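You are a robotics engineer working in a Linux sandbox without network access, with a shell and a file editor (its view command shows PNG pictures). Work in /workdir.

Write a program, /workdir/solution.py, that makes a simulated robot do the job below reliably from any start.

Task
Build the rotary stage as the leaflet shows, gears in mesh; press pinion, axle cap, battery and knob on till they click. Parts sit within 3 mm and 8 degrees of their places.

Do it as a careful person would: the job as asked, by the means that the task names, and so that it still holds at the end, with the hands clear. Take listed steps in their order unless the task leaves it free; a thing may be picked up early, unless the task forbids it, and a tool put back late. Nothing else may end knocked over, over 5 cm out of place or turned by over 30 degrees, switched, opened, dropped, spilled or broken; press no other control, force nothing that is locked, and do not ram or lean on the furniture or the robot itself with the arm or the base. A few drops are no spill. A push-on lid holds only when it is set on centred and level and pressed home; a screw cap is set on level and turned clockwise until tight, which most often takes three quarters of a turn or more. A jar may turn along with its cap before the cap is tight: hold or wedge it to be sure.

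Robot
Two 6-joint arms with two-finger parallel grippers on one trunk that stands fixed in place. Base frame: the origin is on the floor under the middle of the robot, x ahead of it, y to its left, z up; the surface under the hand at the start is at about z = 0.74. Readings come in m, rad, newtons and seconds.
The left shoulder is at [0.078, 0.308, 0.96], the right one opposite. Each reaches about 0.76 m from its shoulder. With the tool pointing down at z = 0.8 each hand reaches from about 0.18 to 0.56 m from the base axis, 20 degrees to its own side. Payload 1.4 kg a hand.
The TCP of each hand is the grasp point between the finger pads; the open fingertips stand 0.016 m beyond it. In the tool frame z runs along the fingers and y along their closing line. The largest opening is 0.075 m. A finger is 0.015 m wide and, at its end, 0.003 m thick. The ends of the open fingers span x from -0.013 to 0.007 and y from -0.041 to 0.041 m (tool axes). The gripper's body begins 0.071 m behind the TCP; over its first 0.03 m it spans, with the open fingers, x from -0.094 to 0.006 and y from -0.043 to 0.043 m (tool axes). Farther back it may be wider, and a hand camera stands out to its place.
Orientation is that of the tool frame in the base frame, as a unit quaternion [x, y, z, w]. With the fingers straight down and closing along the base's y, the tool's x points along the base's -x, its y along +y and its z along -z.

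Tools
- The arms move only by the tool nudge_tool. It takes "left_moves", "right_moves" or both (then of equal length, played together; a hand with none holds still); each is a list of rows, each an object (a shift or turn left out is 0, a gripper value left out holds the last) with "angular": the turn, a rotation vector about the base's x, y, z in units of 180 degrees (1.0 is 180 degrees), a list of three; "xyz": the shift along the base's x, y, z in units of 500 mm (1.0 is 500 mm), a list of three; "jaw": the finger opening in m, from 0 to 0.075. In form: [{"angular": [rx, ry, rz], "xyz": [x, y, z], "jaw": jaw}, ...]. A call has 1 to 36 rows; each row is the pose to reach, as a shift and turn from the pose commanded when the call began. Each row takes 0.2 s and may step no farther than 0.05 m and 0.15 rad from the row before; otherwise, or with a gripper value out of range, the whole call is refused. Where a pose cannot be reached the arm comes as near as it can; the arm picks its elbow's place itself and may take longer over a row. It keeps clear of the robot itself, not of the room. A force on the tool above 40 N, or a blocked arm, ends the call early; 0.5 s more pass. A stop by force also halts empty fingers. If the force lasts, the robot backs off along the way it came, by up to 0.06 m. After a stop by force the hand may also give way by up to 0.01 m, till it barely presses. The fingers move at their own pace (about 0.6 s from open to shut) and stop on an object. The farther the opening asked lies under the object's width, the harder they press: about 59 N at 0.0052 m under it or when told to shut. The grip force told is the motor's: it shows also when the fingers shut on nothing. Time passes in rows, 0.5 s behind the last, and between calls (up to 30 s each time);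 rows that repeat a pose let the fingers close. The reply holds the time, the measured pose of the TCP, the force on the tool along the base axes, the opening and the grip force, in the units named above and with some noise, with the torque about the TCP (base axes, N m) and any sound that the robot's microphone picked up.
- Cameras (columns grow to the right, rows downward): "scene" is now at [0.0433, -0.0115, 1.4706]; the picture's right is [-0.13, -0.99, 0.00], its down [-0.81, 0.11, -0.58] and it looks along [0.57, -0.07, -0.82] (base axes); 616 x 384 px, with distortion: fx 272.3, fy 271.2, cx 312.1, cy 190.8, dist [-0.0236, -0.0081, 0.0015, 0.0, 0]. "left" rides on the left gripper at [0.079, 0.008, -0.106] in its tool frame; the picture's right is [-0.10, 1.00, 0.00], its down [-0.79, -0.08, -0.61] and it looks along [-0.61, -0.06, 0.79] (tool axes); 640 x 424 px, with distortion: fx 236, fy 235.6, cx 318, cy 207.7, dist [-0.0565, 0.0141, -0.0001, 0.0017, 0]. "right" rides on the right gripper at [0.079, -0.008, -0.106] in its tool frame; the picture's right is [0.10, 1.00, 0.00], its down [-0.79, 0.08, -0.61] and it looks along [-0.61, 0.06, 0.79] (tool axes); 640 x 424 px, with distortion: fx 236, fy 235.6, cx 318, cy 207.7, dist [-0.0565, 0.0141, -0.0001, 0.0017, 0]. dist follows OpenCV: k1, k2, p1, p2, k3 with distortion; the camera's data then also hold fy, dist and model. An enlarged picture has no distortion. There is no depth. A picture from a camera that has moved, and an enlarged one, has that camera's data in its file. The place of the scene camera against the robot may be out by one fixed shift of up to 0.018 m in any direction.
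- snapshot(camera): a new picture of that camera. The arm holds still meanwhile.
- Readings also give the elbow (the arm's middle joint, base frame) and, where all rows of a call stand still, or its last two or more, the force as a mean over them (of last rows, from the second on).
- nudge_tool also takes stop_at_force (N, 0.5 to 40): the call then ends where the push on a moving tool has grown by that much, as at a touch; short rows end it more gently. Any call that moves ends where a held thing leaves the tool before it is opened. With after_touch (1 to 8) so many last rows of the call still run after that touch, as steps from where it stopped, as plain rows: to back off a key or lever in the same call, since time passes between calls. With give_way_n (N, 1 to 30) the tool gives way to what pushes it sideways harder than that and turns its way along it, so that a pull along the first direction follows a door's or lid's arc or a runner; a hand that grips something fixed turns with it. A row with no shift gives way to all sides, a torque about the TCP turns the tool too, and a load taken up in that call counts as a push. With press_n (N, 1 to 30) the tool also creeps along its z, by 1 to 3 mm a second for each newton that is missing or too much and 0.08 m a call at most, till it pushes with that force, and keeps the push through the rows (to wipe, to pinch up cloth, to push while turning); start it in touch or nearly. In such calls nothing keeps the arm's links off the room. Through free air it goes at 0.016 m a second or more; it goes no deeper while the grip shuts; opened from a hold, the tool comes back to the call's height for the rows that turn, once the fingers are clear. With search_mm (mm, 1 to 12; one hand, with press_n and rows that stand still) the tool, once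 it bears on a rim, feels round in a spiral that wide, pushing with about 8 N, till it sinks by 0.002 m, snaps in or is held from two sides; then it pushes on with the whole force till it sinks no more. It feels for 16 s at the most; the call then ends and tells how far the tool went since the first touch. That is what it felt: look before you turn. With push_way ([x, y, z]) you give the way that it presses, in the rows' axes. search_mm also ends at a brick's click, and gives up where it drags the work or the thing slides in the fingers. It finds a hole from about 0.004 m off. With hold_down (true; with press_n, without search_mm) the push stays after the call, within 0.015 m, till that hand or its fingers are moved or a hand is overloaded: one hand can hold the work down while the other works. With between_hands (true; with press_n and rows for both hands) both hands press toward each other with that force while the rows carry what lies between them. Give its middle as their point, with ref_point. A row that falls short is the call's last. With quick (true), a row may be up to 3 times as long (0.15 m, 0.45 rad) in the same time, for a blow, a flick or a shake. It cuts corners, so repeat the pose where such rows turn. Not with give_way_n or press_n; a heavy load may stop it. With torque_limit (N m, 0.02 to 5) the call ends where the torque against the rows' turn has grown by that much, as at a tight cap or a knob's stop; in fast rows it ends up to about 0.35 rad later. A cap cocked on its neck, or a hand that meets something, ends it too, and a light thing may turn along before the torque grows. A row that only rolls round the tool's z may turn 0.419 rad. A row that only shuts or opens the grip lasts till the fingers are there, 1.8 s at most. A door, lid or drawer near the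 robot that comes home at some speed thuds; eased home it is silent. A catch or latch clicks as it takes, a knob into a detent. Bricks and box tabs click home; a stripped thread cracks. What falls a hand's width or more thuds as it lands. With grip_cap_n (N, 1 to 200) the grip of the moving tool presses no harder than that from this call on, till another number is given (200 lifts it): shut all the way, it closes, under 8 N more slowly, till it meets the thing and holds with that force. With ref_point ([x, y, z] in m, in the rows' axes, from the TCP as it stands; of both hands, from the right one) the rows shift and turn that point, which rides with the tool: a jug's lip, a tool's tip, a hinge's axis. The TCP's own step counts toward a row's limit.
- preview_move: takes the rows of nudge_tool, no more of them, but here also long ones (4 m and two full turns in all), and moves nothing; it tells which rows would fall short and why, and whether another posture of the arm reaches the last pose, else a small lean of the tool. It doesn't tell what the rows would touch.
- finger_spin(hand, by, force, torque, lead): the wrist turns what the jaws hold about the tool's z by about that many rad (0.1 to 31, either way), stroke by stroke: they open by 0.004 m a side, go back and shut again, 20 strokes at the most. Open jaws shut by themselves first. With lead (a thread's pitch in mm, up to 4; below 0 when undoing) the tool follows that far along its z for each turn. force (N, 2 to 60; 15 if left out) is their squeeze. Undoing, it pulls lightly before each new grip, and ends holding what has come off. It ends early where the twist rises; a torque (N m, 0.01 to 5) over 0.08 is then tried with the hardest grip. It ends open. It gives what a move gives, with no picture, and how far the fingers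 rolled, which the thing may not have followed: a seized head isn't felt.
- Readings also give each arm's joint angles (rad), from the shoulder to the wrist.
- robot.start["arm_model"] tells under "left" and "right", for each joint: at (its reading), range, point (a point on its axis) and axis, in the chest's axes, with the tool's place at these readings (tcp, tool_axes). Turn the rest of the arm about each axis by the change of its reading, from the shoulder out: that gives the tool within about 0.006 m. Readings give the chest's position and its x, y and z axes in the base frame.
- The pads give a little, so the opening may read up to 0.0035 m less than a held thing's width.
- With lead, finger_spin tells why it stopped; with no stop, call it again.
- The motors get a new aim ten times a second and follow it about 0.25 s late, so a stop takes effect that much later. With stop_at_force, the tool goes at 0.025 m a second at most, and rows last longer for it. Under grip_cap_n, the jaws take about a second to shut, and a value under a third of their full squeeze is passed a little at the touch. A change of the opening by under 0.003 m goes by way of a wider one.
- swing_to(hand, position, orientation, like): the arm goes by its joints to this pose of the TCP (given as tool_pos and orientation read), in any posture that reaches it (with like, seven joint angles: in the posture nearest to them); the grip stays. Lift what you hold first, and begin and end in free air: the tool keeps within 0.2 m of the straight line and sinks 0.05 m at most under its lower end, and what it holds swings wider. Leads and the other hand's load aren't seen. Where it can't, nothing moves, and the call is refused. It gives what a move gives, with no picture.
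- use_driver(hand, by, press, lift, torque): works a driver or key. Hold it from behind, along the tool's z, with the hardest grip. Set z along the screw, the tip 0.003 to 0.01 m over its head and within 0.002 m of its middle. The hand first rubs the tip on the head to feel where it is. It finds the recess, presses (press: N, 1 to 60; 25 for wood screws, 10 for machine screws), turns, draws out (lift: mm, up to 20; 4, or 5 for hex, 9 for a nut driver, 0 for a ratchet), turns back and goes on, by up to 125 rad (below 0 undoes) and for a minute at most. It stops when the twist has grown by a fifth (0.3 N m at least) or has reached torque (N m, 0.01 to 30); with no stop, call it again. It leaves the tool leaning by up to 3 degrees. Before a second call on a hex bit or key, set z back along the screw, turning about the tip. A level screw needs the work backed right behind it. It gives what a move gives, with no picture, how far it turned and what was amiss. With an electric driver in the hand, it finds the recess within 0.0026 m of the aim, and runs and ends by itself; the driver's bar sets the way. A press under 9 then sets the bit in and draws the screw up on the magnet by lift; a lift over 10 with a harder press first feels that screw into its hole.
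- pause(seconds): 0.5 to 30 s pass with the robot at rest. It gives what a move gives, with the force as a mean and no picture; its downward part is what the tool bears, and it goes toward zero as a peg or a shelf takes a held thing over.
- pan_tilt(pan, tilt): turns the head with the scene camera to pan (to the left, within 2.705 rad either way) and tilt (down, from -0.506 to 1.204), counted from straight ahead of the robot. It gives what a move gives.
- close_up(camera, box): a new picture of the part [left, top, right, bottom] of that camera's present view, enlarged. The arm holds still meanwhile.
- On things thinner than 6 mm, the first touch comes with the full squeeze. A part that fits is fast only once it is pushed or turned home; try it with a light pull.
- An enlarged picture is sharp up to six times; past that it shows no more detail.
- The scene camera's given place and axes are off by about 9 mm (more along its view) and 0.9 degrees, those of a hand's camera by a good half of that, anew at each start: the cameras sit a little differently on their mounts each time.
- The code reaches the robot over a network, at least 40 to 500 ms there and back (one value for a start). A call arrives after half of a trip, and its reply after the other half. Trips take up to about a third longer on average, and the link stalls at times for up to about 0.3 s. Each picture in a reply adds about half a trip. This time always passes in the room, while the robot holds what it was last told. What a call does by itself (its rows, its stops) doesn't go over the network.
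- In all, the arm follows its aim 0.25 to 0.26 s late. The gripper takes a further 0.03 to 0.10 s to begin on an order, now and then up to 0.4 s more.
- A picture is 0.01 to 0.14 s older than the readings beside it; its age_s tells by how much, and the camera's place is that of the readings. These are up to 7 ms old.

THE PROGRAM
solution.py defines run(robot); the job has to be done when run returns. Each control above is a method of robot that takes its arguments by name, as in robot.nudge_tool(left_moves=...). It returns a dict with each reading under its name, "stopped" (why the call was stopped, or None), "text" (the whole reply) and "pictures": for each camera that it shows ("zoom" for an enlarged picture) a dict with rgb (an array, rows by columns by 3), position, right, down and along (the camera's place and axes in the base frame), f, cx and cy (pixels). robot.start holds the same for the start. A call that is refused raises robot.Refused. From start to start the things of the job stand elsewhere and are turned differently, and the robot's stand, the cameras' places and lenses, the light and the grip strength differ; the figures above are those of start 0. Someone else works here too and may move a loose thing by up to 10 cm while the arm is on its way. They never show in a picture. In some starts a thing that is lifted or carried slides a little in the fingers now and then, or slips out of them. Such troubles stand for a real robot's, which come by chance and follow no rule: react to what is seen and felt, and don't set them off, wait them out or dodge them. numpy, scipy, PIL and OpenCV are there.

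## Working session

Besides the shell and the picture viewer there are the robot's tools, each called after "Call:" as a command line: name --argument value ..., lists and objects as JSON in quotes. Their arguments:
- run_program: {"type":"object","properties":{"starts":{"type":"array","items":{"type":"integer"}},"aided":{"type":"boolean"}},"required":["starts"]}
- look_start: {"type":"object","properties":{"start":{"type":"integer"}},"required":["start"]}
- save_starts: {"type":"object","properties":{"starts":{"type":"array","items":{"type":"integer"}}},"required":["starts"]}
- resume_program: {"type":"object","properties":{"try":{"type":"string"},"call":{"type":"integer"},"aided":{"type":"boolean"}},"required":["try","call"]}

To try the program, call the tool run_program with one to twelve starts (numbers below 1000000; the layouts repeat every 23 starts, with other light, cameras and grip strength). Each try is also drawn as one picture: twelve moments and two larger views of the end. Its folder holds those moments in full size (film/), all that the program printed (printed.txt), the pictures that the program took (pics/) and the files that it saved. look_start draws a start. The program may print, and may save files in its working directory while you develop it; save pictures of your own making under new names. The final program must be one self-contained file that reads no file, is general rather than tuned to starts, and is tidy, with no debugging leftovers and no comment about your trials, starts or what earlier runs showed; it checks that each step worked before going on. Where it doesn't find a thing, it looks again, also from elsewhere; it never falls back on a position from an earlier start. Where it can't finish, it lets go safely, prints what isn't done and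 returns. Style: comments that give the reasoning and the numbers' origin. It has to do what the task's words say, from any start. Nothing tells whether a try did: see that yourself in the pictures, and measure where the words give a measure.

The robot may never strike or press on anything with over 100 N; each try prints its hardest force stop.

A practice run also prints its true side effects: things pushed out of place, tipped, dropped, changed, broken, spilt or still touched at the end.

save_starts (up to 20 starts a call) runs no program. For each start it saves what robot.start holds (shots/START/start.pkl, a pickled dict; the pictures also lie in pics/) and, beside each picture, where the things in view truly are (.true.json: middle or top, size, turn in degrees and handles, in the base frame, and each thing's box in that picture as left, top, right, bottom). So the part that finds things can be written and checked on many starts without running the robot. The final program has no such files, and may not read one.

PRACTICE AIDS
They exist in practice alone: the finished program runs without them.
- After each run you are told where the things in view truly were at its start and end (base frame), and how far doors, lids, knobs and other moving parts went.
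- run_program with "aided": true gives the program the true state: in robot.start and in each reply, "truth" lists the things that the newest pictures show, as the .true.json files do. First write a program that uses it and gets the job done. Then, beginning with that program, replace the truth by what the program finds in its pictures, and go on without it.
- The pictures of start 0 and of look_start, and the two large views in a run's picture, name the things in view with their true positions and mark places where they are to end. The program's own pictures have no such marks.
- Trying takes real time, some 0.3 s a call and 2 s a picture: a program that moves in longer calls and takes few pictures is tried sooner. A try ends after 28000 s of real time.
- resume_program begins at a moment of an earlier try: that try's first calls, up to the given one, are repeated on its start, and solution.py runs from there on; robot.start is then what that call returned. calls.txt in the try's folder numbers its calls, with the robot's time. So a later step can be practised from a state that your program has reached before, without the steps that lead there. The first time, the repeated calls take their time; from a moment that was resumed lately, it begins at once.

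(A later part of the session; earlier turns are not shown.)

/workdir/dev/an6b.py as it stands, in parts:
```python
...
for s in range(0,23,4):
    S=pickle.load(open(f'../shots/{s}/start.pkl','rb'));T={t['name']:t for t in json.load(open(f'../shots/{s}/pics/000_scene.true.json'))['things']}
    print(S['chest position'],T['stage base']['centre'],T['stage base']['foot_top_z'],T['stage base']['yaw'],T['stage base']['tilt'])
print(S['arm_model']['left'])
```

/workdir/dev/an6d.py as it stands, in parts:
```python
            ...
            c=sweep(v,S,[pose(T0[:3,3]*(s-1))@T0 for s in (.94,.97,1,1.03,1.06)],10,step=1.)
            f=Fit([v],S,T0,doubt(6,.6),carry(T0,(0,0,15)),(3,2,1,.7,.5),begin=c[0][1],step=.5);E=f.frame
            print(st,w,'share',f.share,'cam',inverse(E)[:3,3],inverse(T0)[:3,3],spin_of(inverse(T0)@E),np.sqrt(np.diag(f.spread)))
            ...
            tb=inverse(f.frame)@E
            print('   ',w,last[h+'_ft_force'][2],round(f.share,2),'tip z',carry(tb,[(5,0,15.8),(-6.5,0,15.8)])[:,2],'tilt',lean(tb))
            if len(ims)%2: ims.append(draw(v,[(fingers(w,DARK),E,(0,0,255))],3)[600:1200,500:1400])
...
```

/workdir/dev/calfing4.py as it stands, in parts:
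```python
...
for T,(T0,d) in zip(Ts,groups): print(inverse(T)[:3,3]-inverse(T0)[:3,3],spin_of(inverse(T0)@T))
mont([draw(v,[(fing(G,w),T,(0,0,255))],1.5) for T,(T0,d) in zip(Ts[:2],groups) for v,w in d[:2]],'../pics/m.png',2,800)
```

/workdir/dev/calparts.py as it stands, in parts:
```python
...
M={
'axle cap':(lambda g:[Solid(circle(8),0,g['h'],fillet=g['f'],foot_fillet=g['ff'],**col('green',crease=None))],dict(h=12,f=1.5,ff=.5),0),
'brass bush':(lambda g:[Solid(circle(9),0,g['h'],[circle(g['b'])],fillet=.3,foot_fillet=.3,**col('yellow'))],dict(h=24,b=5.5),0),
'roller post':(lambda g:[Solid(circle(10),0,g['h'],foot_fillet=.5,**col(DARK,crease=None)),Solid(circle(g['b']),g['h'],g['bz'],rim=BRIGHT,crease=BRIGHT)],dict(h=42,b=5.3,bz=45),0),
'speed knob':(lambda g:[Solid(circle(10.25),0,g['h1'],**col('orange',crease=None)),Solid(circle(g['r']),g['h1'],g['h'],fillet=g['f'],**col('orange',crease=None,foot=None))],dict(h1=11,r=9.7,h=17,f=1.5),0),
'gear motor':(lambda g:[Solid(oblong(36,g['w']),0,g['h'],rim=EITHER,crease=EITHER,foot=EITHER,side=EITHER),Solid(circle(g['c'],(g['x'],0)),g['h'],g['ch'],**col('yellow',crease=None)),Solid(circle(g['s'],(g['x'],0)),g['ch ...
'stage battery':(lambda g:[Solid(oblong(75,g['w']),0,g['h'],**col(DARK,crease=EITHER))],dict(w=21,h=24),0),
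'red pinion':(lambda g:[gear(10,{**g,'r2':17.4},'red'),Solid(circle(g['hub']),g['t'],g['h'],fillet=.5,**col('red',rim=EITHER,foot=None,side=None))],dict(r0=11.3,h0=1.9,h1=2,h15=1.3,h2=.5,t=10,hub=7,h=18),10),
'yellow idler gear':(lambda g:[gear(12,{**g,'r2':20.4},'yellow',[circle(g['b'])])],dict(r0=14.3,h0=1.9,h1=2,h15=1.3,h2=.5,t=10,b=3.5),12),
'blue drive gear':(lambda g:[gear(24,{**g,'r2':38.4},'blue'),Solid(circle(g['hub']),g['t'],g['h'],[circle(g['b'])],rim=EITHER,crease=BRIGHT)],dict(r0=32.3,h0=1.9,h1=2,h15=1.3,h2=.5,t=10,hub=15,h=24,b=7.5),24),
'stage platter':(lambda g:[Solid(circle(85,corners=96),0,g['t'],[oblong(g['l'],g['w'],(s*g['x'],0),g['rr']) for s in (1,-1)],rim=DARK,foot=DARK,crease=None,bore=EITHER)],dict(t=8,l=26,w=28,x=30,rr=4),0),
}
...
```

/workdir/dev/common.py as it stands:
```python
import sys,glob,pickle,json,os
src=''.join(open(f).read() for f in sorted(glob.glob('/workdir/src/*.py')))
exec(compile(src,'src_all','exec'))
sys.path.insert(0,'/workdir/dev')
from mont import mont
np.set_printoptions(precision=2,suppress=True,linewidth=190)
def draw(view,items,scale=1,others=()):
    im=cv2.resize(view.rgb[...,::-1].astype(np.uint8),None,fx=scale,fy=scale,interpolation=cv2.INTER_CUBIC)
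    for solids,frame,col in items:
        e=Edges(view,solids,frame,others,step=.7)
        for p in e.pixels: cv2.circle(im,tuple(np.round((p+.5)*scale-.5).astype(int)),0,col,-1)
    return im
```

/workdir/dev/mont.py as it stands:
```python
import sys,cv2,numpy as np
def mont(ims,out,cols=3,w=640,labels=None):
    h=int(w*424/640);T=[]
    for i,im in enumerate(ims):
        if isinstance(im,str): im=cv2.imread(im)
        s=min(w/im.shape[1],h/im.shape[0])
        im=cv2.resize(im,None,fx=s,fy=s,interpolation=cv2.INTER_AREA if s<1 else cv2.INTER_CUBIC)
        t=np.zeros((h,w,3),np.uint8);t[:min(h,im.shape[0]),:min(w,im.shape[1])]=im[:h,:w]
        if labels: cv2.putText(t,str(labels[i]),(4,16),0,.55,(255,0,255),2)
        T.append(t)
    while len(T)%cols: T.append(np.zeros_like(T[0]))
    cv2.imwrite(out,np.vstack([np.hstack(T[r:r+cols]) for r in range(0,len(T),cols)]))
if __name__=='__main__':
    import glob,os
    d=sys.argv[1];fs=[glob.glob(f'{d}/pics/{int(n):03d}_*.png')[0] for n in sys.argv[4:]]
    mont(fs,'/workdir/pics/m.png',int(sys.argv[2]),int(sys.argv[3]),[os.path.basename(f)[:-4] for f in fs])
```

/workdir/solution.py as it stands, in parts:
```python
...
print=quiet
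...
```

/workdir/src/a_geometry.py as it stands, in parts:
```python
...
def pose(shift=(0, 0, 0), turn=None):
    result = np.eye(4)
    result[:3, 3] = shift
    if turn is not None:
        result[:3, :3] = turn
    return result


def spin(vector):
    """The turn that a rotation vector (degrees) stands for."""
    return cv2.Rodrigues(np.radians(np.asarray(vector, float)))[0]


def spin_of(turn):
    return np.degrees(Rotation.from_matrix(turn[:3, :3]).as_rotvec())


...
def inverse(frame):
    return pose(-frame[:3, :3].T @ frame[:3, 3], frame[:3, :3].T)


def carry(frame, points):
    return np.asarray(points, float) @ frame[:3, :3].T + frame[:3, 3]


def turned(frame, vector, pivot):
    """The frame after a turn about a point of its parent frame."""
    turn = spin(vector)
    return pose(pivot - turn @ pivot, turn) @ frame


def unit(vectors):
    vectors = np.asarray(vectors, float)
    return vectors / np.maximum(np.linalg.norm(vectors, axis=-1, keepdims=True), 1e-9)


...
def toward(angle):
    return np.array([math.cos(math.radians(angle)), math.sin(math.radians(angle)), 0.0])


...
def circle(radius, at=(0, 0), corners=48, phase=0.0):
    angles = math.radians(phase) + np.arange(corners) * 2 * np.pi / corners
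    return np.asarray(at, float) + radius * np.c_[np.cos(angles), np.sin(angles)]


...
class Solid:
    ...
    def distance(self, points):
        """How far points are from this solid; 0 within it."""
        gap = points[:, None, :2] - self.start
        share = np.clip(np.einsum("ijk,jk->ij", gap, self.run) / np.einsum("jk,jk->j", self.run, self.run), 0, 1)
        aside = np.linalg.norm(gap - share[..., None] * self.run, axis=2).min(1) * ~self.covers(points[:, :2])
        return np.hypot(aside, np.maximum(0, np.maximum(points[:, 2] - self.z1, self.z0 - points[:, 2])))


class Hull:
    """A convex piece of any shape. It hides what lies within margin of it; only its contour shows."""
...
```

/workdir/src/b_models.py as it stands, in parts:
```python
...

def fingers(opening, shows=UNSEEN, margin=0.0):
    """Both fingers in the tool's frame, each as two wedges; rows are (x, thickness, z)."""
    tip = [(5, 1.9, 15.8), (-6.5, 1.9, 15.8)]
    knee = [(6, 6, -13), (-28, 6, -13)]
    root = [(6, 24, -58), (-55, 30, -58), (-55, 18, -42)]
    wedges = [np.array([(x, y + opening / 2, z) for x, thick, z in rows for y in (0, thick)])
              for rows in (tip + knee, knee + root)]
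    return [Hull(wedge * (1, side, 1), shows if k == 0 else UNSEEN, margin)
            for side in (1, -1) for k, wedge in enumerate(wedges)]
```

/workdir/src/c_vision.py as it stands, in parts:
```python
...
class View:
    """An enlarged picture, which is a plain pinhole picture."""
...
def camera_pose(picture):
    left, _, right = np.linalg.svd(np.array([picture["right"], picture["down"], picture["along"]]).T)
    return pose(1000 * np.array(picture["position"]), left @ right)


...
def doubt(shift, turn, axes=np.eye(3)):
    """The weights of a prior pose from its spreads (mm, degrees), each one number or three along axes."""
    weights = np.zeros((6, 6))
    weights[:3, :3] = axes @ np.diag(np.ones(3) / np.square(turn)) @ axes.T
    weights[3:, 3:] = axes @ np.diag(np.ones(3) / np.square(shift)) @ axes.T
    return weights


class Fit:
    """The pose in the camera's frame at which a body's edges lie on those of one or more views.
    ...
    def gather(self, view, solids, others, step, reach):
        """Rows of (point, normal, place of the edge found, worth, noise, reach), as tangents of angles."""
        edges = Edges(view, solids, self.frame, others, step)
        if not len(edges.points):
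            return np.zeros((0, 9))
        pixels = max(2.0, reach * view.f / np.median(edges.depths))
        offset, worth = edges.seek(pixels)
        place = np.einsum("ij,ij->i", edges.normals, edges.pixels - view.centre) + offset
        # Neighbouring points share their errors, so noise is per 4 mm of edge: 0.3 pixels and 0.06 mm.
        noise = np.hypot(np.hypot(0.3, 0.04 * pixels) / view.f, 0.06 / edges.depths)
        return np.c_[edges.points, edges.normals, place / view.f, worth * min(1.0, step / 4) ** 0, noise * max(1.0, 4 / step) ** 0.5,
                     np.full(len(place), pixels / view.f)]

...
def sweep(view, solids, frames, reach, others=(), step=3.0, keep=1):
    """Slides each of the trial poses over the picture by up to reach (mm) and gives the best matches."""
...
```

View /workdir/pics/m.png

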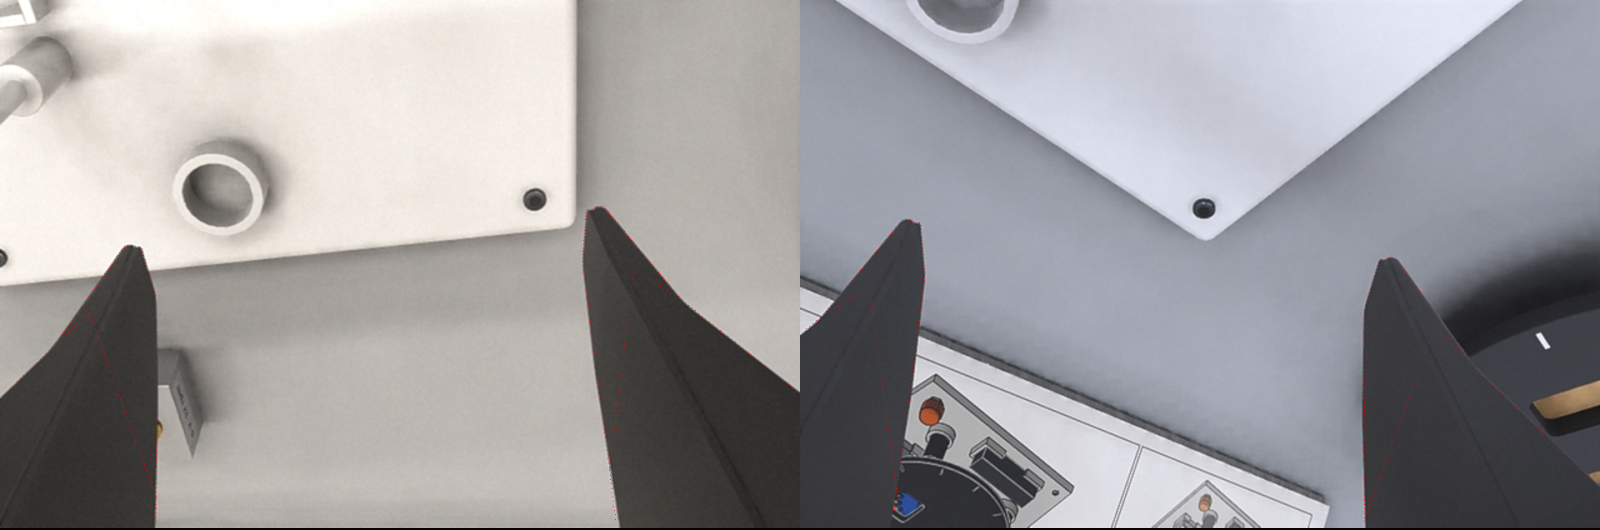

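```bash
cd /workdir && python3 - <<'EOF'
import re
s=open('src/b_models.py').read()
i=s.index('def fingers(')
s=s[:i]+'''def fingers(opening, shows=UNSEEN, margin=0.0):
    """Both fingers in the tool's frame, each as two wedges; y counts from the face of the pad."""
    tip = [(3.4, 0, 15.8), (4, 2.6, 15.8), (-6.5, 0, 15.8), (-6.5, 1.9, 15.8)]
    knee = [(10.1, 0, -11.3), (4.6, 6.9, -11.3), (-28.8, 0, -11.9), (-28.8, 6, -11.9)]
    root = [(6, 0, -58), (5.3, 24.7, -58), (-55, 0, -42), (-55, 18, -42), (-55, 30, -58)]
    return [Hull((np.array(corners) + (0, opening / 2, 0)) * (1, side, 1), shows, margin)
            for side in (1, -1) for corners in (tip + knee, knee + root)]
'''
open('src/b_models.py','w').write(s)
EOF
cd dev && sed -i 's/doubt(6,.6)/doubt(6,.1)/; s/\[(5,0,15.8),(-6.5,0,15.8)\]/[(4,0,15.8),(-6.5,0,15.8)]/' an6d.py && python3 an6d.py
```

```text
8 75.0 share 0.7079037800687286 cam [  77.29    6.81 -104.63] [  79.45    7.17 -107.64] [-0.06 -0.06  0.04] [0.07 0.08 0.04 0.03 0.04 0.08]
    0.0 15.7 0.97 tip z [1.54 0.98] tilt 176.40422033585165
    0.0 26.9 0.97 tip z [1.57 0.96] tilt 176.18841230939202
    0.0 14.8 0.95 tip z [0.87 6.47] tilt 147.47801834535196
9 75.0 share 0.6732142857142858 cam [  76.05   -6.34 -100.6 ] [  79.29   -7.48 -107.01] [ 0.1   0.03 -0.07] [0.08 0.09 0.05 0.03 0.04 0.08]
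    0.0 11.7 0.91 tip z [0.55 2.96] tilt 166.5857963723132
    0.0 23.5 0.91 tip z [0.5  2.96] tilt 166.3229240384606
    0.0 19.8 0.94 tip z [0.62 6.01] tilt 149.01252285856768
14 74.89999999999999 share 0.6127886323268206 cam [  75.58    8.4  -101.92] [  78.75    7.29 -107.62] [0.23 0.01 0.01] [0.07 0.09 0.05 0.04 0.05 0.09]
    0.0 16.8 0.97 tip z [0.33 0.76] tilt 175.09602787259044
    0.0 28.0 0.92 tip z [0.46 6.31] tilt 145.369809271627
```

```bash
cd /workdir/dev && cat > t1.py <<'EOF'
from common import *
import matplotlib
EOF
python3 t1.py 2>&1 | tail -1; cat > t1.py <<'EOF'
from common import *
ims=[]
COL={'roller post':(0,0,0),'brass bush':(0,150,200),'gear motor':(120,120,120),'yellow idler gear':(0,220,220),'blue drive gear':(255,60,0),'stage platter':(60,60,60),'red pinion':(0,0,255),'axle cap':(0,160,0),'stage battery':(90,0,90),'speed knob':(0,120,255),'stage base':(160,160,160),'platter rest':(50,120,180),'rotary stage leaflet':(200,160,120)}
for s in range(23):
    T=json.load(open(f'../shots/{s}/pics/000_scene.true.json'))['things']
    im=np.full((330,480,3),255,np.uint8);P=lambda p:(int(240-p[1]*400),int(370-p[0]*400))
    for sy in (.3,-.3):
        for r in (.5,.6,.68): cv2.circle(im,P((.06,sy)),int(r*400),(225,225,225),1)
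    for t in T:
        c=np.array(t['centre'][:2]);a=np.radians(t['yaw']);R=np.array([[np.cos(a),-np.sin(a)],[np.sin(a),np.cos(a)]])
        if t['name'] in('stage base','rotary stage leaflet','stage battery','gear motor'):
            cv2.polylines(im,[np.array([P(c+R@(np.array(t['size'][:2])*k/2)) for k in ((1,1),(-1,1),(-1,-1),(1,-1))])],True,COL[t['name']],1)
        else: cv2.circle(im,P(c),int(t['size'][0]*200),COL.get(t['name'],(255,0,255)),-1 if t['size'][0]<.08 else 1)
        if t['name']=='rotary stage leaflet' and s<2: print(t)
    cv2.putText(im,str(s),(5,20),0,.7,(0,0,0));ims.append(im)
mont(ims,'../pics/m.png',4,480)
EOF
python3 t1.py
```

```text
ModuleNotFoundError: No module named 'matplotlib'
{'name': 'rotary stage leaflet', 'centre': [0.709, -0.389, 0.873], 'size': [0.42, 0.193, 0.265], 'yaw': -134.0, 'tilt': 0, 'foot_top_z': [0.74, 1.005], 'box': [329, 53, 491, 192]}
```

View /workdir/pics/m.png

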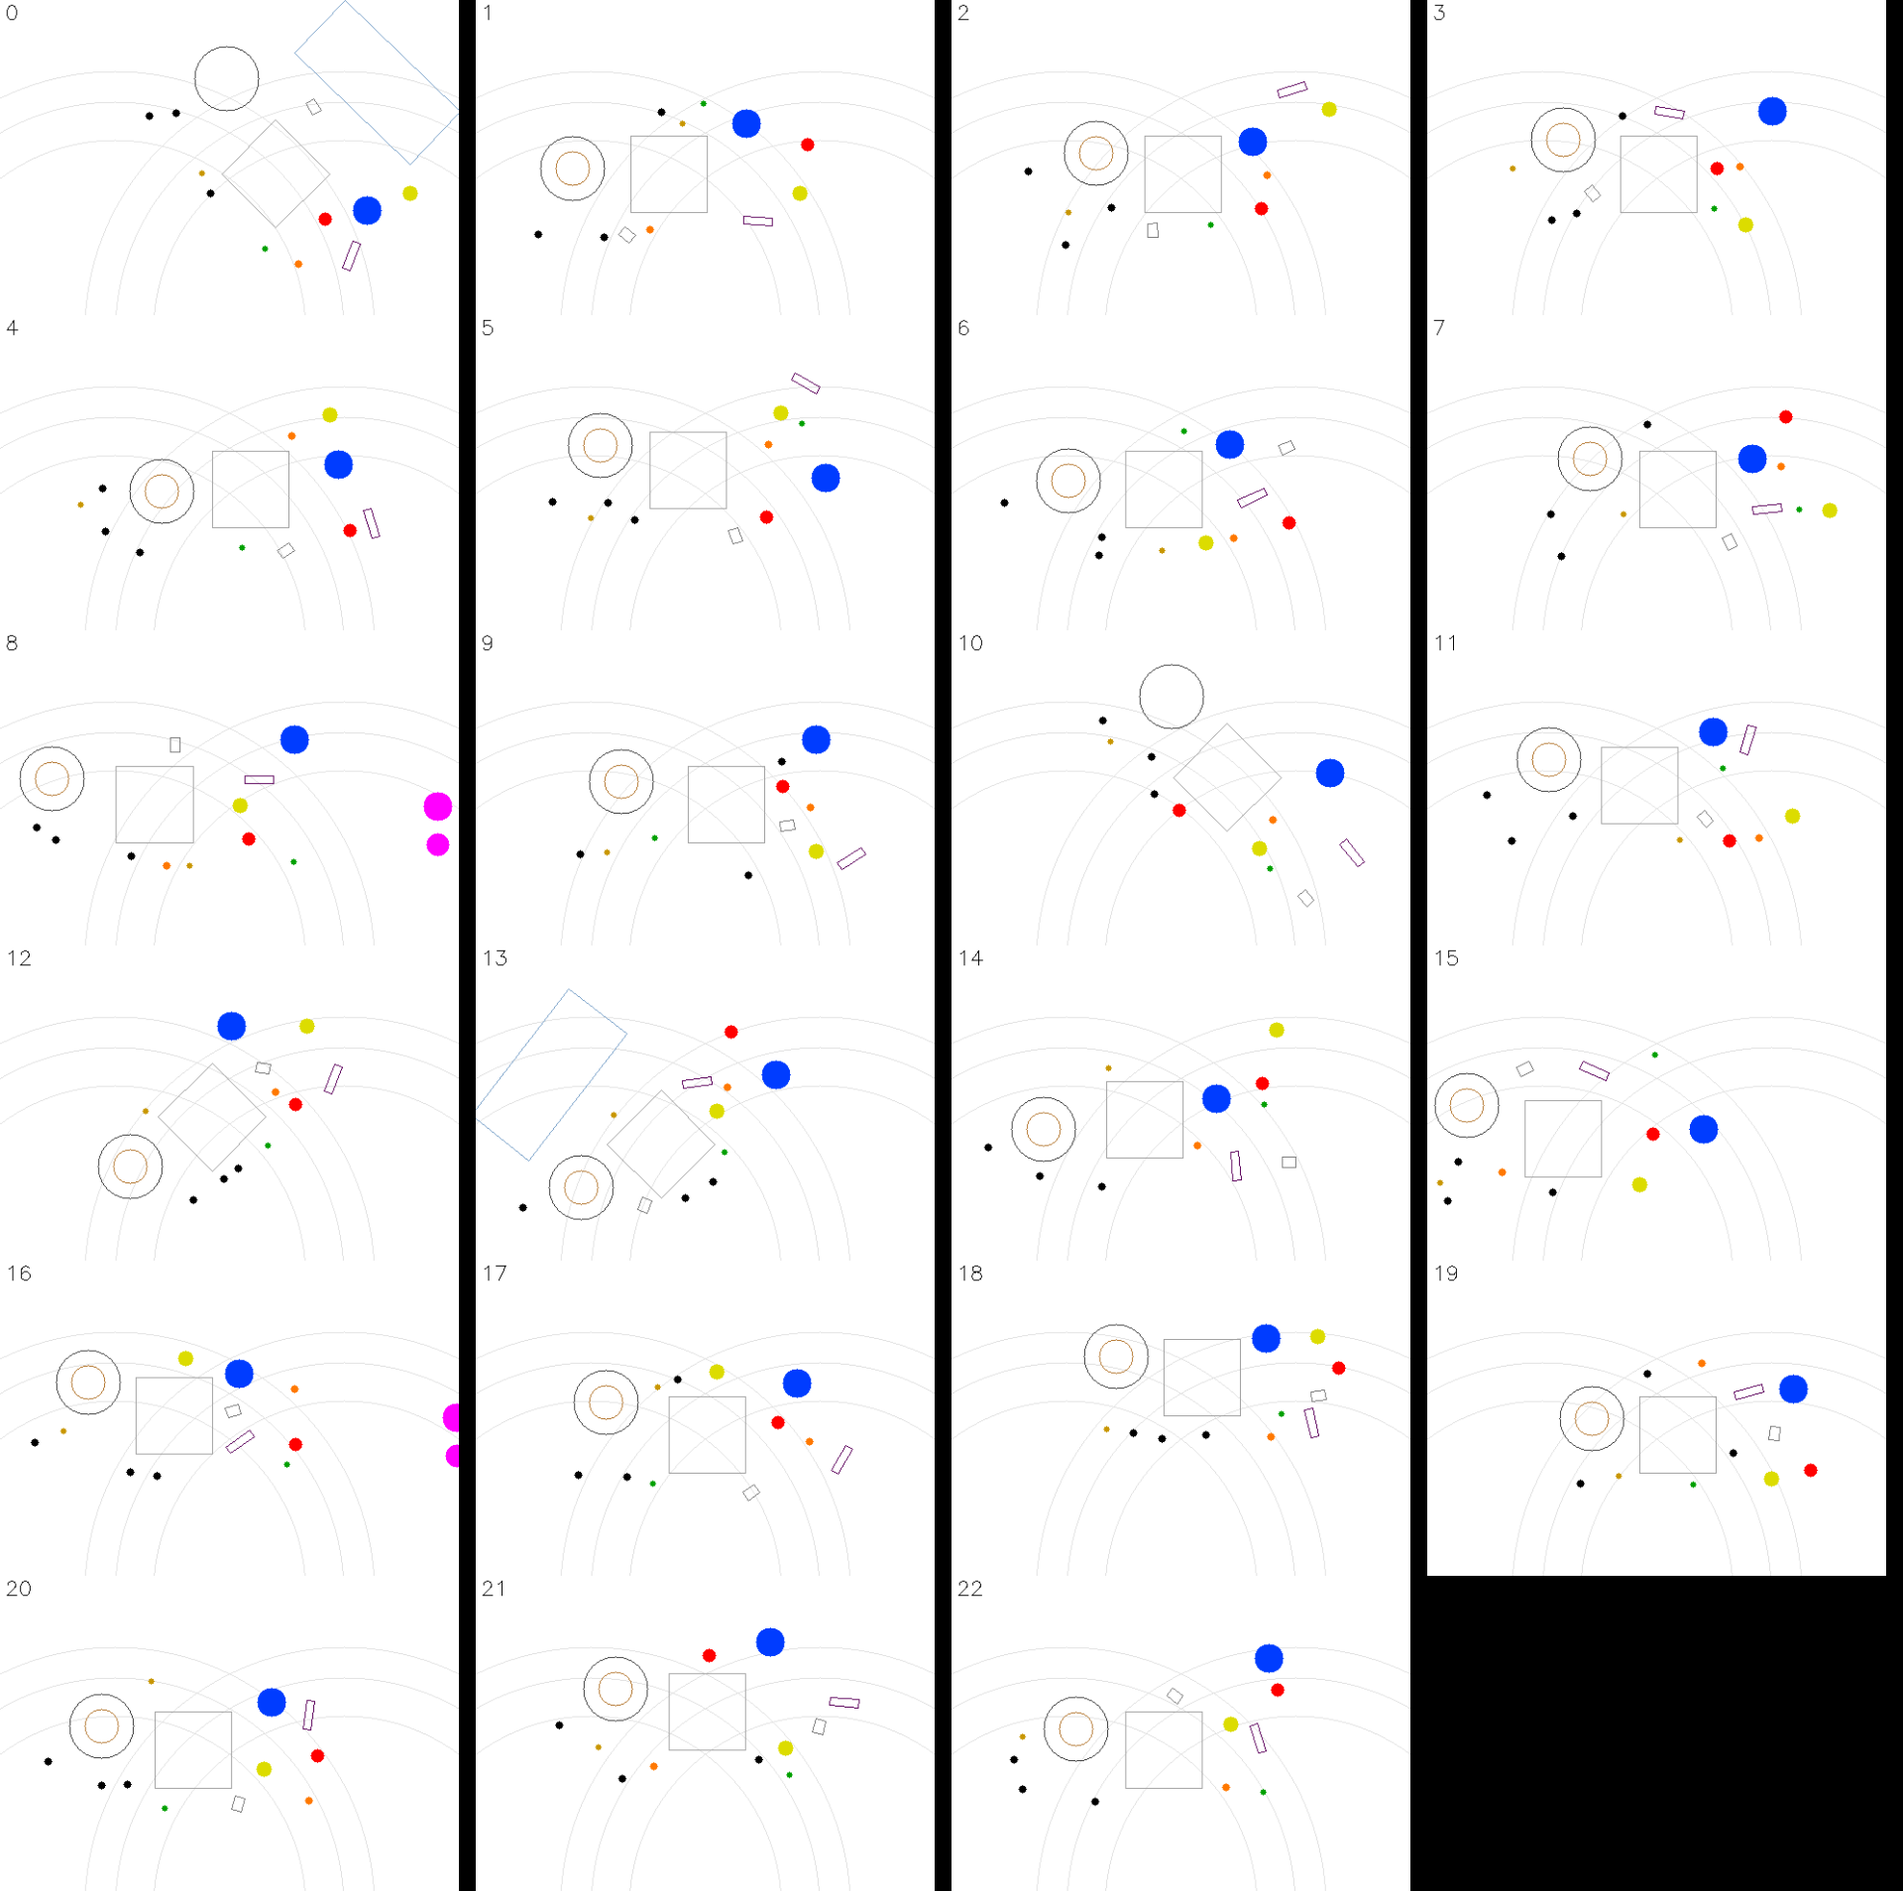

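```bash
cd /workdir && df -h . | tail -1 && sed -i 's/worth \* min(1.0, step \/ 4) \*\* 0, /worth, /' src/c_vision.py && cat > src/d_arm.py <<'EOF'


# ---------------------------------------------------------------- the arms

# From the robot's arm model: each joint's offset from the one before with the arm straight up, its
# axis and its range. Angles count from that upright posture.
UPPER_ARM, FOREARM, WRIST, WRIST_TO_TCP = 264.0, 252.24, 74.0, np.array([44, 0, 166.3])
OFFSETS = [(0, 0, 0), (20, 0, 0), (0, 0, UPPER_ARM), (0, 0, FOREARM), (0, 0, WRIST), (0, 0, 0)]
AXES = np.array([(0, 0, 1), (0, 1, 0), (0, 1, 0), (0, 1, 0), (-1, 0, 0), (0, 0, -1)], float)
LOWEST, HIGHEST = np.array([-120, -88, 0, -74, -88, -118]), np.array([120, 118, 161, 101.8, 88, 118])
SHOULDERS = {"left": (60, 300, 960), "right": (60, -300, 960)}
DOWN = np.diag([-1.0, 1.0, -1.0])
TIP = np.array([0, 0, 15.8])


def tool_turn(yaw, tilt, roll=0.0):
    """Fingers down and facing yaw, then swung forward by tilt, then rolled about their own line."""
    return spin((0, 0, yaw)) @ spin((0, -tilt, 0)) @ DOWN @ spin((0, 0, roll))


def joint_frames(angles):
    """The frames of the six joints and of the tool, from the shoulder."""
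    frames = [np.eye(4)]
    for offset, axis, angle in zip(OFFSETS, AXES, angles):
        frames.append(frames[-1] @ pose(offset, spin(axis * angle)))
    return frames[1:] + [frames[-1] @ pose(WRIST_TO_TCP)]


def joint_angles(tools):
    """The inverse of joint_frames for any number of tool poses. Out of reach, the elbow comes out as 0."""
    turn = tools[..., :3, :3] @ DOWN
    wrist = tools[..., :3, 3] - tools[..., :3, :3] @ WRIST_TO_TCP
    swing = np.arctan2(wrist[..., 1], wrist[..., 0])
    cos, sin = np.cos(swing)[..., None], np.sin(swing)[..., None]
    ahead, aside = cos * turn[..., 0, :] + sin * turn[..., 1, :], cos * turn[..., 1, :] - sin * turn[..., 0, :]
    pitch = np.arctan2(ahead[..., 2], turn[..., 2, 2])
    out = np.hypot(wrist[..., 0], wrist[..., 1]) - OFFSETS[1][0] + WRIST * np.sin(pitch)
    up = wrist[..., 2] + WRIST * np.cos(pitch)
    elbow = np.arccos(np.clip((out ** 2 + up ** 2 - UPPER_ARM ** 2 - FOREARM ** 2) / (2 * UPPER_ARM * FOREARM), -1, 1))
    lift = np.arctan2(out, up) - np.arctan2(FOREARM * np.sin(elbow), UPPER_ARM + FOREARM * np.cos(elbow))
    return np.degrees(np.stack([swing, lift, elbow, pitch + np.pi - lift - elbow,
                                -np.arcsin(np.clip(aside[..., 2], -1, 1)), np.arctan2(aside[..., 0], aside[..., 1])], -1))


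def gravity_levers(angles):
    """How far out the hand hangs from the shoulder, elbow and wrist, in units of 100 mm."""
    frames = joint_frames(angles)
    weight = carry(frames[-1], (-40, 0, -120))
    return np.array([0, *[(weight - frame[:3, 3]) @ toward(angles[0]) for frame in frames[1:4]], 0, 0]) / 100


class Trouble(Exception):
    """A step did not go as it should; the caller decides how to go on."""


class Link:
    """The robot, with its newest readings and what its microphone has picked up."""

    def __init__(self, robot):
        self.robot, self.reply, self.clicks = robot, robot.start, 0

    def act(self, name, **arguments):
        try:
            self.reply = getattr(self.robot, name)(**arguments)
        except self.robot.Refused as refusal:
            raise Trouble(f"the robot refused {name}: {refusal}") from None
        self.clicks += "click" in self.reply["text"].lower()
        return self.reply

    def enlarge(self, camera, centre, half_width):
        """A picture of the camera's view around a pixel; the box is kept within the view."""
        size = np.array(self.robot.start["pictures"][camera]["rgb"].shape[1::-1])
        half = np.clip(half_width, size[0] / 12, size[0] / 2) * size / size[0]
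        centre = np.clip(centre, half, size - half)
        box = [int(value) for value in (*(centre - half), *(centre + half))]
        return View(self.robot.close_up(camera=camera, box=box)["pictures"]["zoom"])

    def picture(self, camera, frame, points, margin):
        """A picture that holds the points and margin (mm) around them, from a camera at frame."""
        lens, local = self.robot.start["pictures"][camera], carry(inverse(frame), points)
        depths = np.maximum(local[:, 2:], 30)
        pixels, border = lens["f"] * local[:, :2] / depths + (lens["cx"], lens["cy"]), lens["f"] * margin / depths
        low, high = (pixels - border).min(0), (pixels + border).max(0)
        return self.enlarge(camera, (low + high) / 2, np.max((high - low) * (0.5, 0.78)))


class Hand:
    """One arm, steered by where its tool truly is in the base's frame rather than by its readings.

    The difference is learnt from pictures of the base with a Kalman filter. Its state holds where the
    shoulder stands, each joint's offset and sag, the turn of the camera on its mount, and a local rest
    (backlash and all else) that fades as the hand moves on.
    """

    STAND, OFFSET, SAG, MOUNT, LOCAL = slice(0, 3), slice(3, 9), slice(9, 15), slice(15, 18), slice(18, 24)
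    SPREADS = np.array([12, 12, 8] + [2, 3, 3, 3, 3, 3.5] + [0.4] * 6 + [0.5] * 3 + [0.2] * 3 + [1.3] * 3)

    def __init__(self, link, side):
        self.link, self.side, self.shoulder = link, side, np.eye(4)
        self.given_mount = inverse(self.reading) @ camera_pose(link.robot.start["pictures"][side])
        self.mount, self.state, self.spread = self.given_mount, np.zeros(24), np.diag(self.SPREADS ** 2)
        self.part, self.held = None, None  # what is in the fingers, and its pose in the tool's frame

    def stand(self, robot_frame):
        """Takes the robot's pose in the base's frame, which is only roughly known."""
        self.shoulder = robot_frame @ pose(SHOULDERS[self.side])
        self.state[self.STAND] = 0
        self.spread[:4, :4] += np.diag(self.SPREADS[:4] ** 2)

    def told(self, name):
        return np.array(self.link.reply[f"{self.side}_{name}"])

    @property
    def reading(self):
        return pose(1000 * self.told("tool_pos"), Rotation.from_quat(self.told("orientation")).as_matrix())

    @property
    def opening(self):
        return 1000 * float(self.told("grip_width"))

    @property
    def push(self):
        """How hard the tool presses down (N). Upright forces show little of the joints' friction."""
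        return float(self.told("ft_force")[2])

    @property
    def tool(self):
        return self.true_pose(self.reading, self.state)

    def true_pose(self, reading, state):
        angles = joint_angles(pose(np.negative(SHOULDERS[self.side])) @ reading)
        angles = angles + state[self.OFFSET] + state[self.SAG] * gravity_levers(angles)
        tool = pose(state[self.STAND]) @ self.shoulder @ joint_frames(angles)[-1]
        local = state[self.LOCAL]
        return pose(local[3:]) @ turned(tool, local[:3], tool[:3, 3])

    def eye(self, state=None):
        """The camera's pose in the tool's frame."""
        return turned(self.mount, (self.state if state is None else state)[self.MOUNT], TIP)

    def angles_for(self, tools):
        """Near enough the joint readings at which the tool takes these poses."""
        angles = joint_angles(inverse(pose(self.state[self.STAND]) @ self.shoulder) @ tools)
        usual_levers = np.array([0, 4.8, 2.6, 0.3, 0, 0])
        return angles - (self.state[self.OFFSET] + self.state[self.SAG] * usual_levers) * (angles[..., 2:3] > 0)

    def reading_for(self, tool):
        reading = pose(SHOULDERS[self.side]) @ joint_frames(self.angles_for(tool))[-1]
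        for _ in range(3):
            reading = reading @ inverse(self.true_pose(reading, self.state)) @ tool
        return reading

    def slack(self, tools):
        """By how many degrees the nearest joint stays off its stop, or the elbow off full stretch."""
        angles = self.angles_for(tools)
        return np.minimum(angles - LOWEST, HIGHEST - angles).min(-1)

    # Moves. They count from the pose that is read rather than from the one last commanded: the
    # friction offset between the two then cancels as long as the joints keep their direction.

    def send(self, readings, jaw=None, **options):
        """Plays one row for each pose, in calls of 20 rows so that no turn nears half a circle."""
        start = before = self.reading
        for first in range(0, len(readings), 20):
            batch = readings[first:first + 20]
            rows = [{"xyz": ((row[:3, 3] - start[:3, 3]) / 500).tolist(),
                     "angular": (spin_of(row[:3, :3] @ start[:3, :3].T) / 180).tolist(),
                     **({} if jaw is None else {"jaw": float(np.clip(jaw, 0, 75)) / 1000})} for row in batch]
            reply = self.link.act("nudge_tool", **{f"{self.side}_moves": rows}, **options)
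            start = batch[-1]
            if reply["stopped"]:
                break
        # The local error keeps for about 100 mm; any move may cross the backlash.
        gone = np.linalg.norm(self.reading[:3, 3] - before[:3, 3]) + 3 * np.linalg.norm(spin_of(inverse(before) @ self.reading))
        kept = np.r_[np.ones(18), np.full(6, math.exp(-gone / 100))]
        self.state, self.spread = kept * self.state, np.outer(kept, kept) * self.spread
        self.spread += np.diag(self.SPREADS ** 2 * np.r_[np.zeros(18), np.maximum(1 - kept[18:] ** 2, 0.3)])
        return reply["stopped"]

    def rows_through(self, readings, stride):
        """Cuts straight lines through the poses into rows of stride (mm) and 8 degrees at the most."""
        rows, last = [], self.reading
        for goal in readings:
            shift, turn = goal[:3, 3] - last[:3, 3], spin_of(goal[:3, :3] @ last[:3, :3].T)
            count = math.ceil(max(np.linalg.norm(shift) / stride, np.linalg.norm(turn) / 8, 1e-6))
            rows += [pose(last[:3, 3] + shift * k / count, spin(turn * k / count) @ last[:3, :3])
                     for k in range(1, count + 1)]
            last = goal
        return rows

    def move(self, *tools, stride=20, jaw=None, **options):
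        """Goes straight through the poses; the last row is held once so that the arm catches up."""
        rows = self.rows_through([self.reading_for(tool) for tool in tools], stride)
        return self.send(rows + rows[-1:], jaw, **options)

    def shift(self, by, **options):
        goal = pose(self.shoulder[:3, :3].T @ by) @ self.reading
        rows = self.rows_through([goal], options.pop("stride", 20))
        return self.send(rows + rows[-1:], **options)

    def set_jaw(self, opening):
        self.send([self.reading] * 2, opening)

    def travel(self, goal, height, jaw=None):
        """Rises to height (of the TCP), swings over the goal and comes down on it.

        The swing blends joint angles and corrects the place to an arc about the shoulder, so it
        neither leaves the arm's reach nor takes the wrist round through its stop.
        """
        start = self.tool
        ends = [self.within_reach(pose(UP * max(0, height - end[2, 3])) @ end) for end in (start, goal)]
        angles = [self.angles_for(end) for end in ends]
        heights = [self.reading_for(end)[2, 3] for end in ends]
        over = []
        for share in np.linspace(0, 1, 2 + int(np.abs(angles[1] - angles[0]).max() / 7))[1:-1]:
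            reading = pose(SHOULDERS[self.side]) @ joint_frames(angles[0] + share * (angles[1] - angles[0]))[-1]
            reading[2, 3] = max(reading[2, 3], min(heights))
            over.append(reading)
        path = [self.reading_for(ends[0]), *over, self.reading_for(ends[1]), self.reading_for(goal)]
        rows = self.rows_through(path, 30 if self.part else 45)
        if self.send(rows + rows[-1:], jaw):
            raise Trouble(f"the {self.side} arm was stopped on its way: {self.link.reply['stopped']}")

    def within_reach(self, tool):
        """The pose, drawn in toward the shoulder as far as it takes to keep the elbow bent."""
        inward = unit((self.shoulder[:3, 3] - tool[:3, 3]) * (1, 1, 0))
        for _ in range(40):
            if self.angles_for(tool)[2] > 14:
                break
            tool = pose(2 * inward) @ tool
        return tool

    # Pictures

    def look(self, points, margin):
        """A picture of the points. Its camera pose is the true one, and it notes the reading."""
        view = self.link.picture(self.side, self.tool @ self.eye(), np.atleast_2d(points), margin)
        view.reading = view.camera @ inverse(self.given_mount)
        view.camera = self.true_pose(view.reading, self.state) @ self.eye()
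        return view

    def in_the_way(self, margin=1.5, load=True):
        """The fingers and their load, as things that hide others from the hand's camera."""
        frame = inverse(self.eye())
        things = [(fingers(self.opening, margin=margin), frame)]
        return things + ([(self.part.kind.solids, frame @ self.held)] if self.part and load else [])

    def find_fingers(self):
        """Finds where the camera truly sits. The gap between the open fingers gives its distance."""
        view, prior, solids = self.look(carry(self.tool, TIP), 62), inverse(self.given_mount), fingers(self.opening, DARK)
        trials = [pose(prior[:3, 3] * more) @ prior for more in np.arange(-0.1, 0.11, 0.025)]
        fit = max((Fit([view], solids, prior, doubt(6, 0.1), carry(prior, TIP), (3, 2, 1, 0.7, 0.5), begin=begin, step=0.5)
                   for _, begin in sweep(view, solids, trials, 12, step=1.0, keep=2)), key=lambda fit: fit.share)
        if fit.share < 0.45:
            raise Trouble(f"the {self.side} camera doesn't show its fingers clearly")
        self.mount = inverse(fit.frame)

    def find_base(self, view, things, pivot, learn=True):
        """Fits the base to a picture and gives the tool's true pose. Things (in the base's frame) hide it.

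        An arm that presses on something bends by 0.25 mm a newton, and nothing is learnt from that.
        """
        def seen(state):
            return inverse(self.true_pose(view.reading, state) @ self.eye(state))

        def apart(frame, other):
            return np.r_[spin_of(frame[:3, :3] @ other[:3, :3].T), carry(frame, pivot) - carry(other, pivot)]

        def slopes(state):
            return np.array([apart(seen(state + 0.01 * step), seen(state)) for step in np.eye(24)]).T / 0.01

        prior, slope = seen(self.state), slopes(self.state)
        expected = slope @ self.spread @ slope.T + (0 if learn else np.diag([0.5] * 3 + [3] * 3) ** 2)
        others = self.in_the_way() + [(solids, prior @ frame) for solids, frame in things]

        def fit_from(begin, reaches):
            return Fit([view], BASE, prior, np.linalg.inv(expected), carry(prior, pivot), reaches, others, begin)

        fit = fit_from(prior, (5, 3, 1.5, 0.8))
        if fit.share < 0.75:
            # A wrist that is off by up to 10 degrees turns the picture; the other errors mostly shift it.
            tool = inverse(self.eye())
            trials = [turned(prior, tool[:3, 2] * roll, tool[:3, 3]) for roll in range(-10, 11, 2)]
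            fits = [fit_from(begin, (10, 6, 4, 3, 1.5, 0.8)) for _, begin in sweep(view, BASE, trials, 35, others, keep=4)]
            fit = max(fits + [fit], key=lambda fit: fit.share)
        if fit.share < 0.6 or fit.found < 80:
            raise Trouble(f"the {self.side} camera doesn't find the base")
        if learn:
            state = self.state
            for _ in range(3):
                slope = slopes(state)
                expected = slope @ self.spread @ slope.T
                gain = self.spread @ slope.T @ np.linalg.inv(expected)
                state = self.state + gain @ (apart(fit.frame, seen(state)) + slope @ (state - self.state))
            self.state, self.spread = state, self.spread - gain @ (expected - fit.spread) @ gain.T
        view.camera = inverse(fit.frame)
        return view.camera @ inverse(self.eye())
EOF
cat > dev/t1.py <<'EOF'
from common import *
L=pickle.load(open('../runs/006_start14/log.pkl','rb'))
for n,t,k,r in L:
    if t=='press' and n=='nudge_tool': print(r['text']);break
for n,t,k,r in L:
    if n=='close_up': print(r['text']);break
import json
j=json.load(open('../runs/003_start4/pics/008_zoom.json'));print(j,cv2.imread('../runs/003_start4/pics/008_zoom.png').shape)
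print(open('../runs/006_start14/calls.txt').read()[:600]); print(sorted(os.listdir('../runs/006_start14/pics'))[:12],os.listdir('../runs/006_start14'))
im=[cv2.imread(f'../shots/{s}/pics/000_scene.png') for s in (0,5,8,10,12,15,16,18,21)]
mont(im,'../pics/m.png',3,616)
EOF
cd dev && python3 t1.py
```

```text
/dev/vda        252G  1.7G   80G   3% /
t: 51.0
left_tool_pos: [0.5063, 0.1392, 0.7747]
left_orientation: [0.171, 0.985, -0.006, 0.029]
left_ft_force: [-5.0, 0.7, 1.1]
left_wrist_torque: [-0.01, 0.02, 0.01]
left_grip_width: 0.0
left_finger_force: 44.3
left_joint angles: [0.346, 1.124, 0.0, 0.913, 1.044, 1.569, 0.002]
left_elbow: [0.303, 0.213, 1.074]
right_tool_pos: [0.2505, -0.4203, 0.9798]
right_orientation: [0.001, 1.0, -0.003, 0.0]
right_ft_force: [1.3, 0.3, 0.2]
right_wrist_torque: [-0.05, 0.0, -0.03]
right_grip_width: 0.0749
right_finger_force: 0.0
right_joint angles: [-0.471, -0.035, 0.0, 1.862, 1.312, 1.574, -0.471]
right_elbow: [0.0689, -0.3048, 1.224]
left joints allow a turn about the tool's z of: [2.094, -2.094]
chest position: [0.0001, -0.0, 0.9601]
chest axes: [[1.0, 0.0, 0.0], [0.0, 1.0, 0.0], [0.0, 0.0, 1.0]]
head pan, tilt: [0.115, 1.086]
2.84 times; it has an f, cx and cy of its own
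{'position': [0.0342, 0.0023, 1.4613], 'right': [0.0278, -0.9996, 0.0], 'down': [-0.8754, -0.0244, -0.4828], 'along': [0.4826, 0.0134, -0.8757], 'f': 1567.8, 'cx': 162.2, 'cy': 303.7, 'age_s': 0.033} (385, 616, 3)
1 1.2 s nudge_tool
2 3.8 s nudge_tool
3 3.8 s close_up
4 5.0 s nudge_tool
5 5.1 s close_up
6 7.7 s nudge_tool
7 7.8 s close_up
8 12.2 s nudge_tool
9 12.2 s close_up
10 15.1 s nudge_tool
11 15.1 s close_up
12 16.9 s nudge_tool
13 17.9 s nudge_tool
14 18.0 s close_up
15 19.0 s nudge_tool
16 19.0 s close_up
17 20.0 s nudge_tool
18 20.1 s close_up
19 21.1 s nudge_tool
20 21.2 s close_up
21 22.2 s nudge_tool
22 22.2 s close_up
23 23.3 s nudge_tool
24 23.3 s close_up
25 24.3 s nudge_tool
26 24.4 s close_up
27 25.5 s nudge_tool
28 25.6 s close_up
29 26.6 s nudge_tool
30 26.6 s close_up
31 29.4 s nudg
['000_left.json', '000_left.png', '000_right.json', '000_right.png', '000_scene.json', '000_scene.png', '003_zoom.json', '003_zoom.png', '006_zoom.json', '006_zoom.png', '008_zoom.json', '008_zoom.png'] ['film', 'calls.txt', 'solution.py', 'printed.txt', 'pics', 'log.pkl', 'film.png']
```

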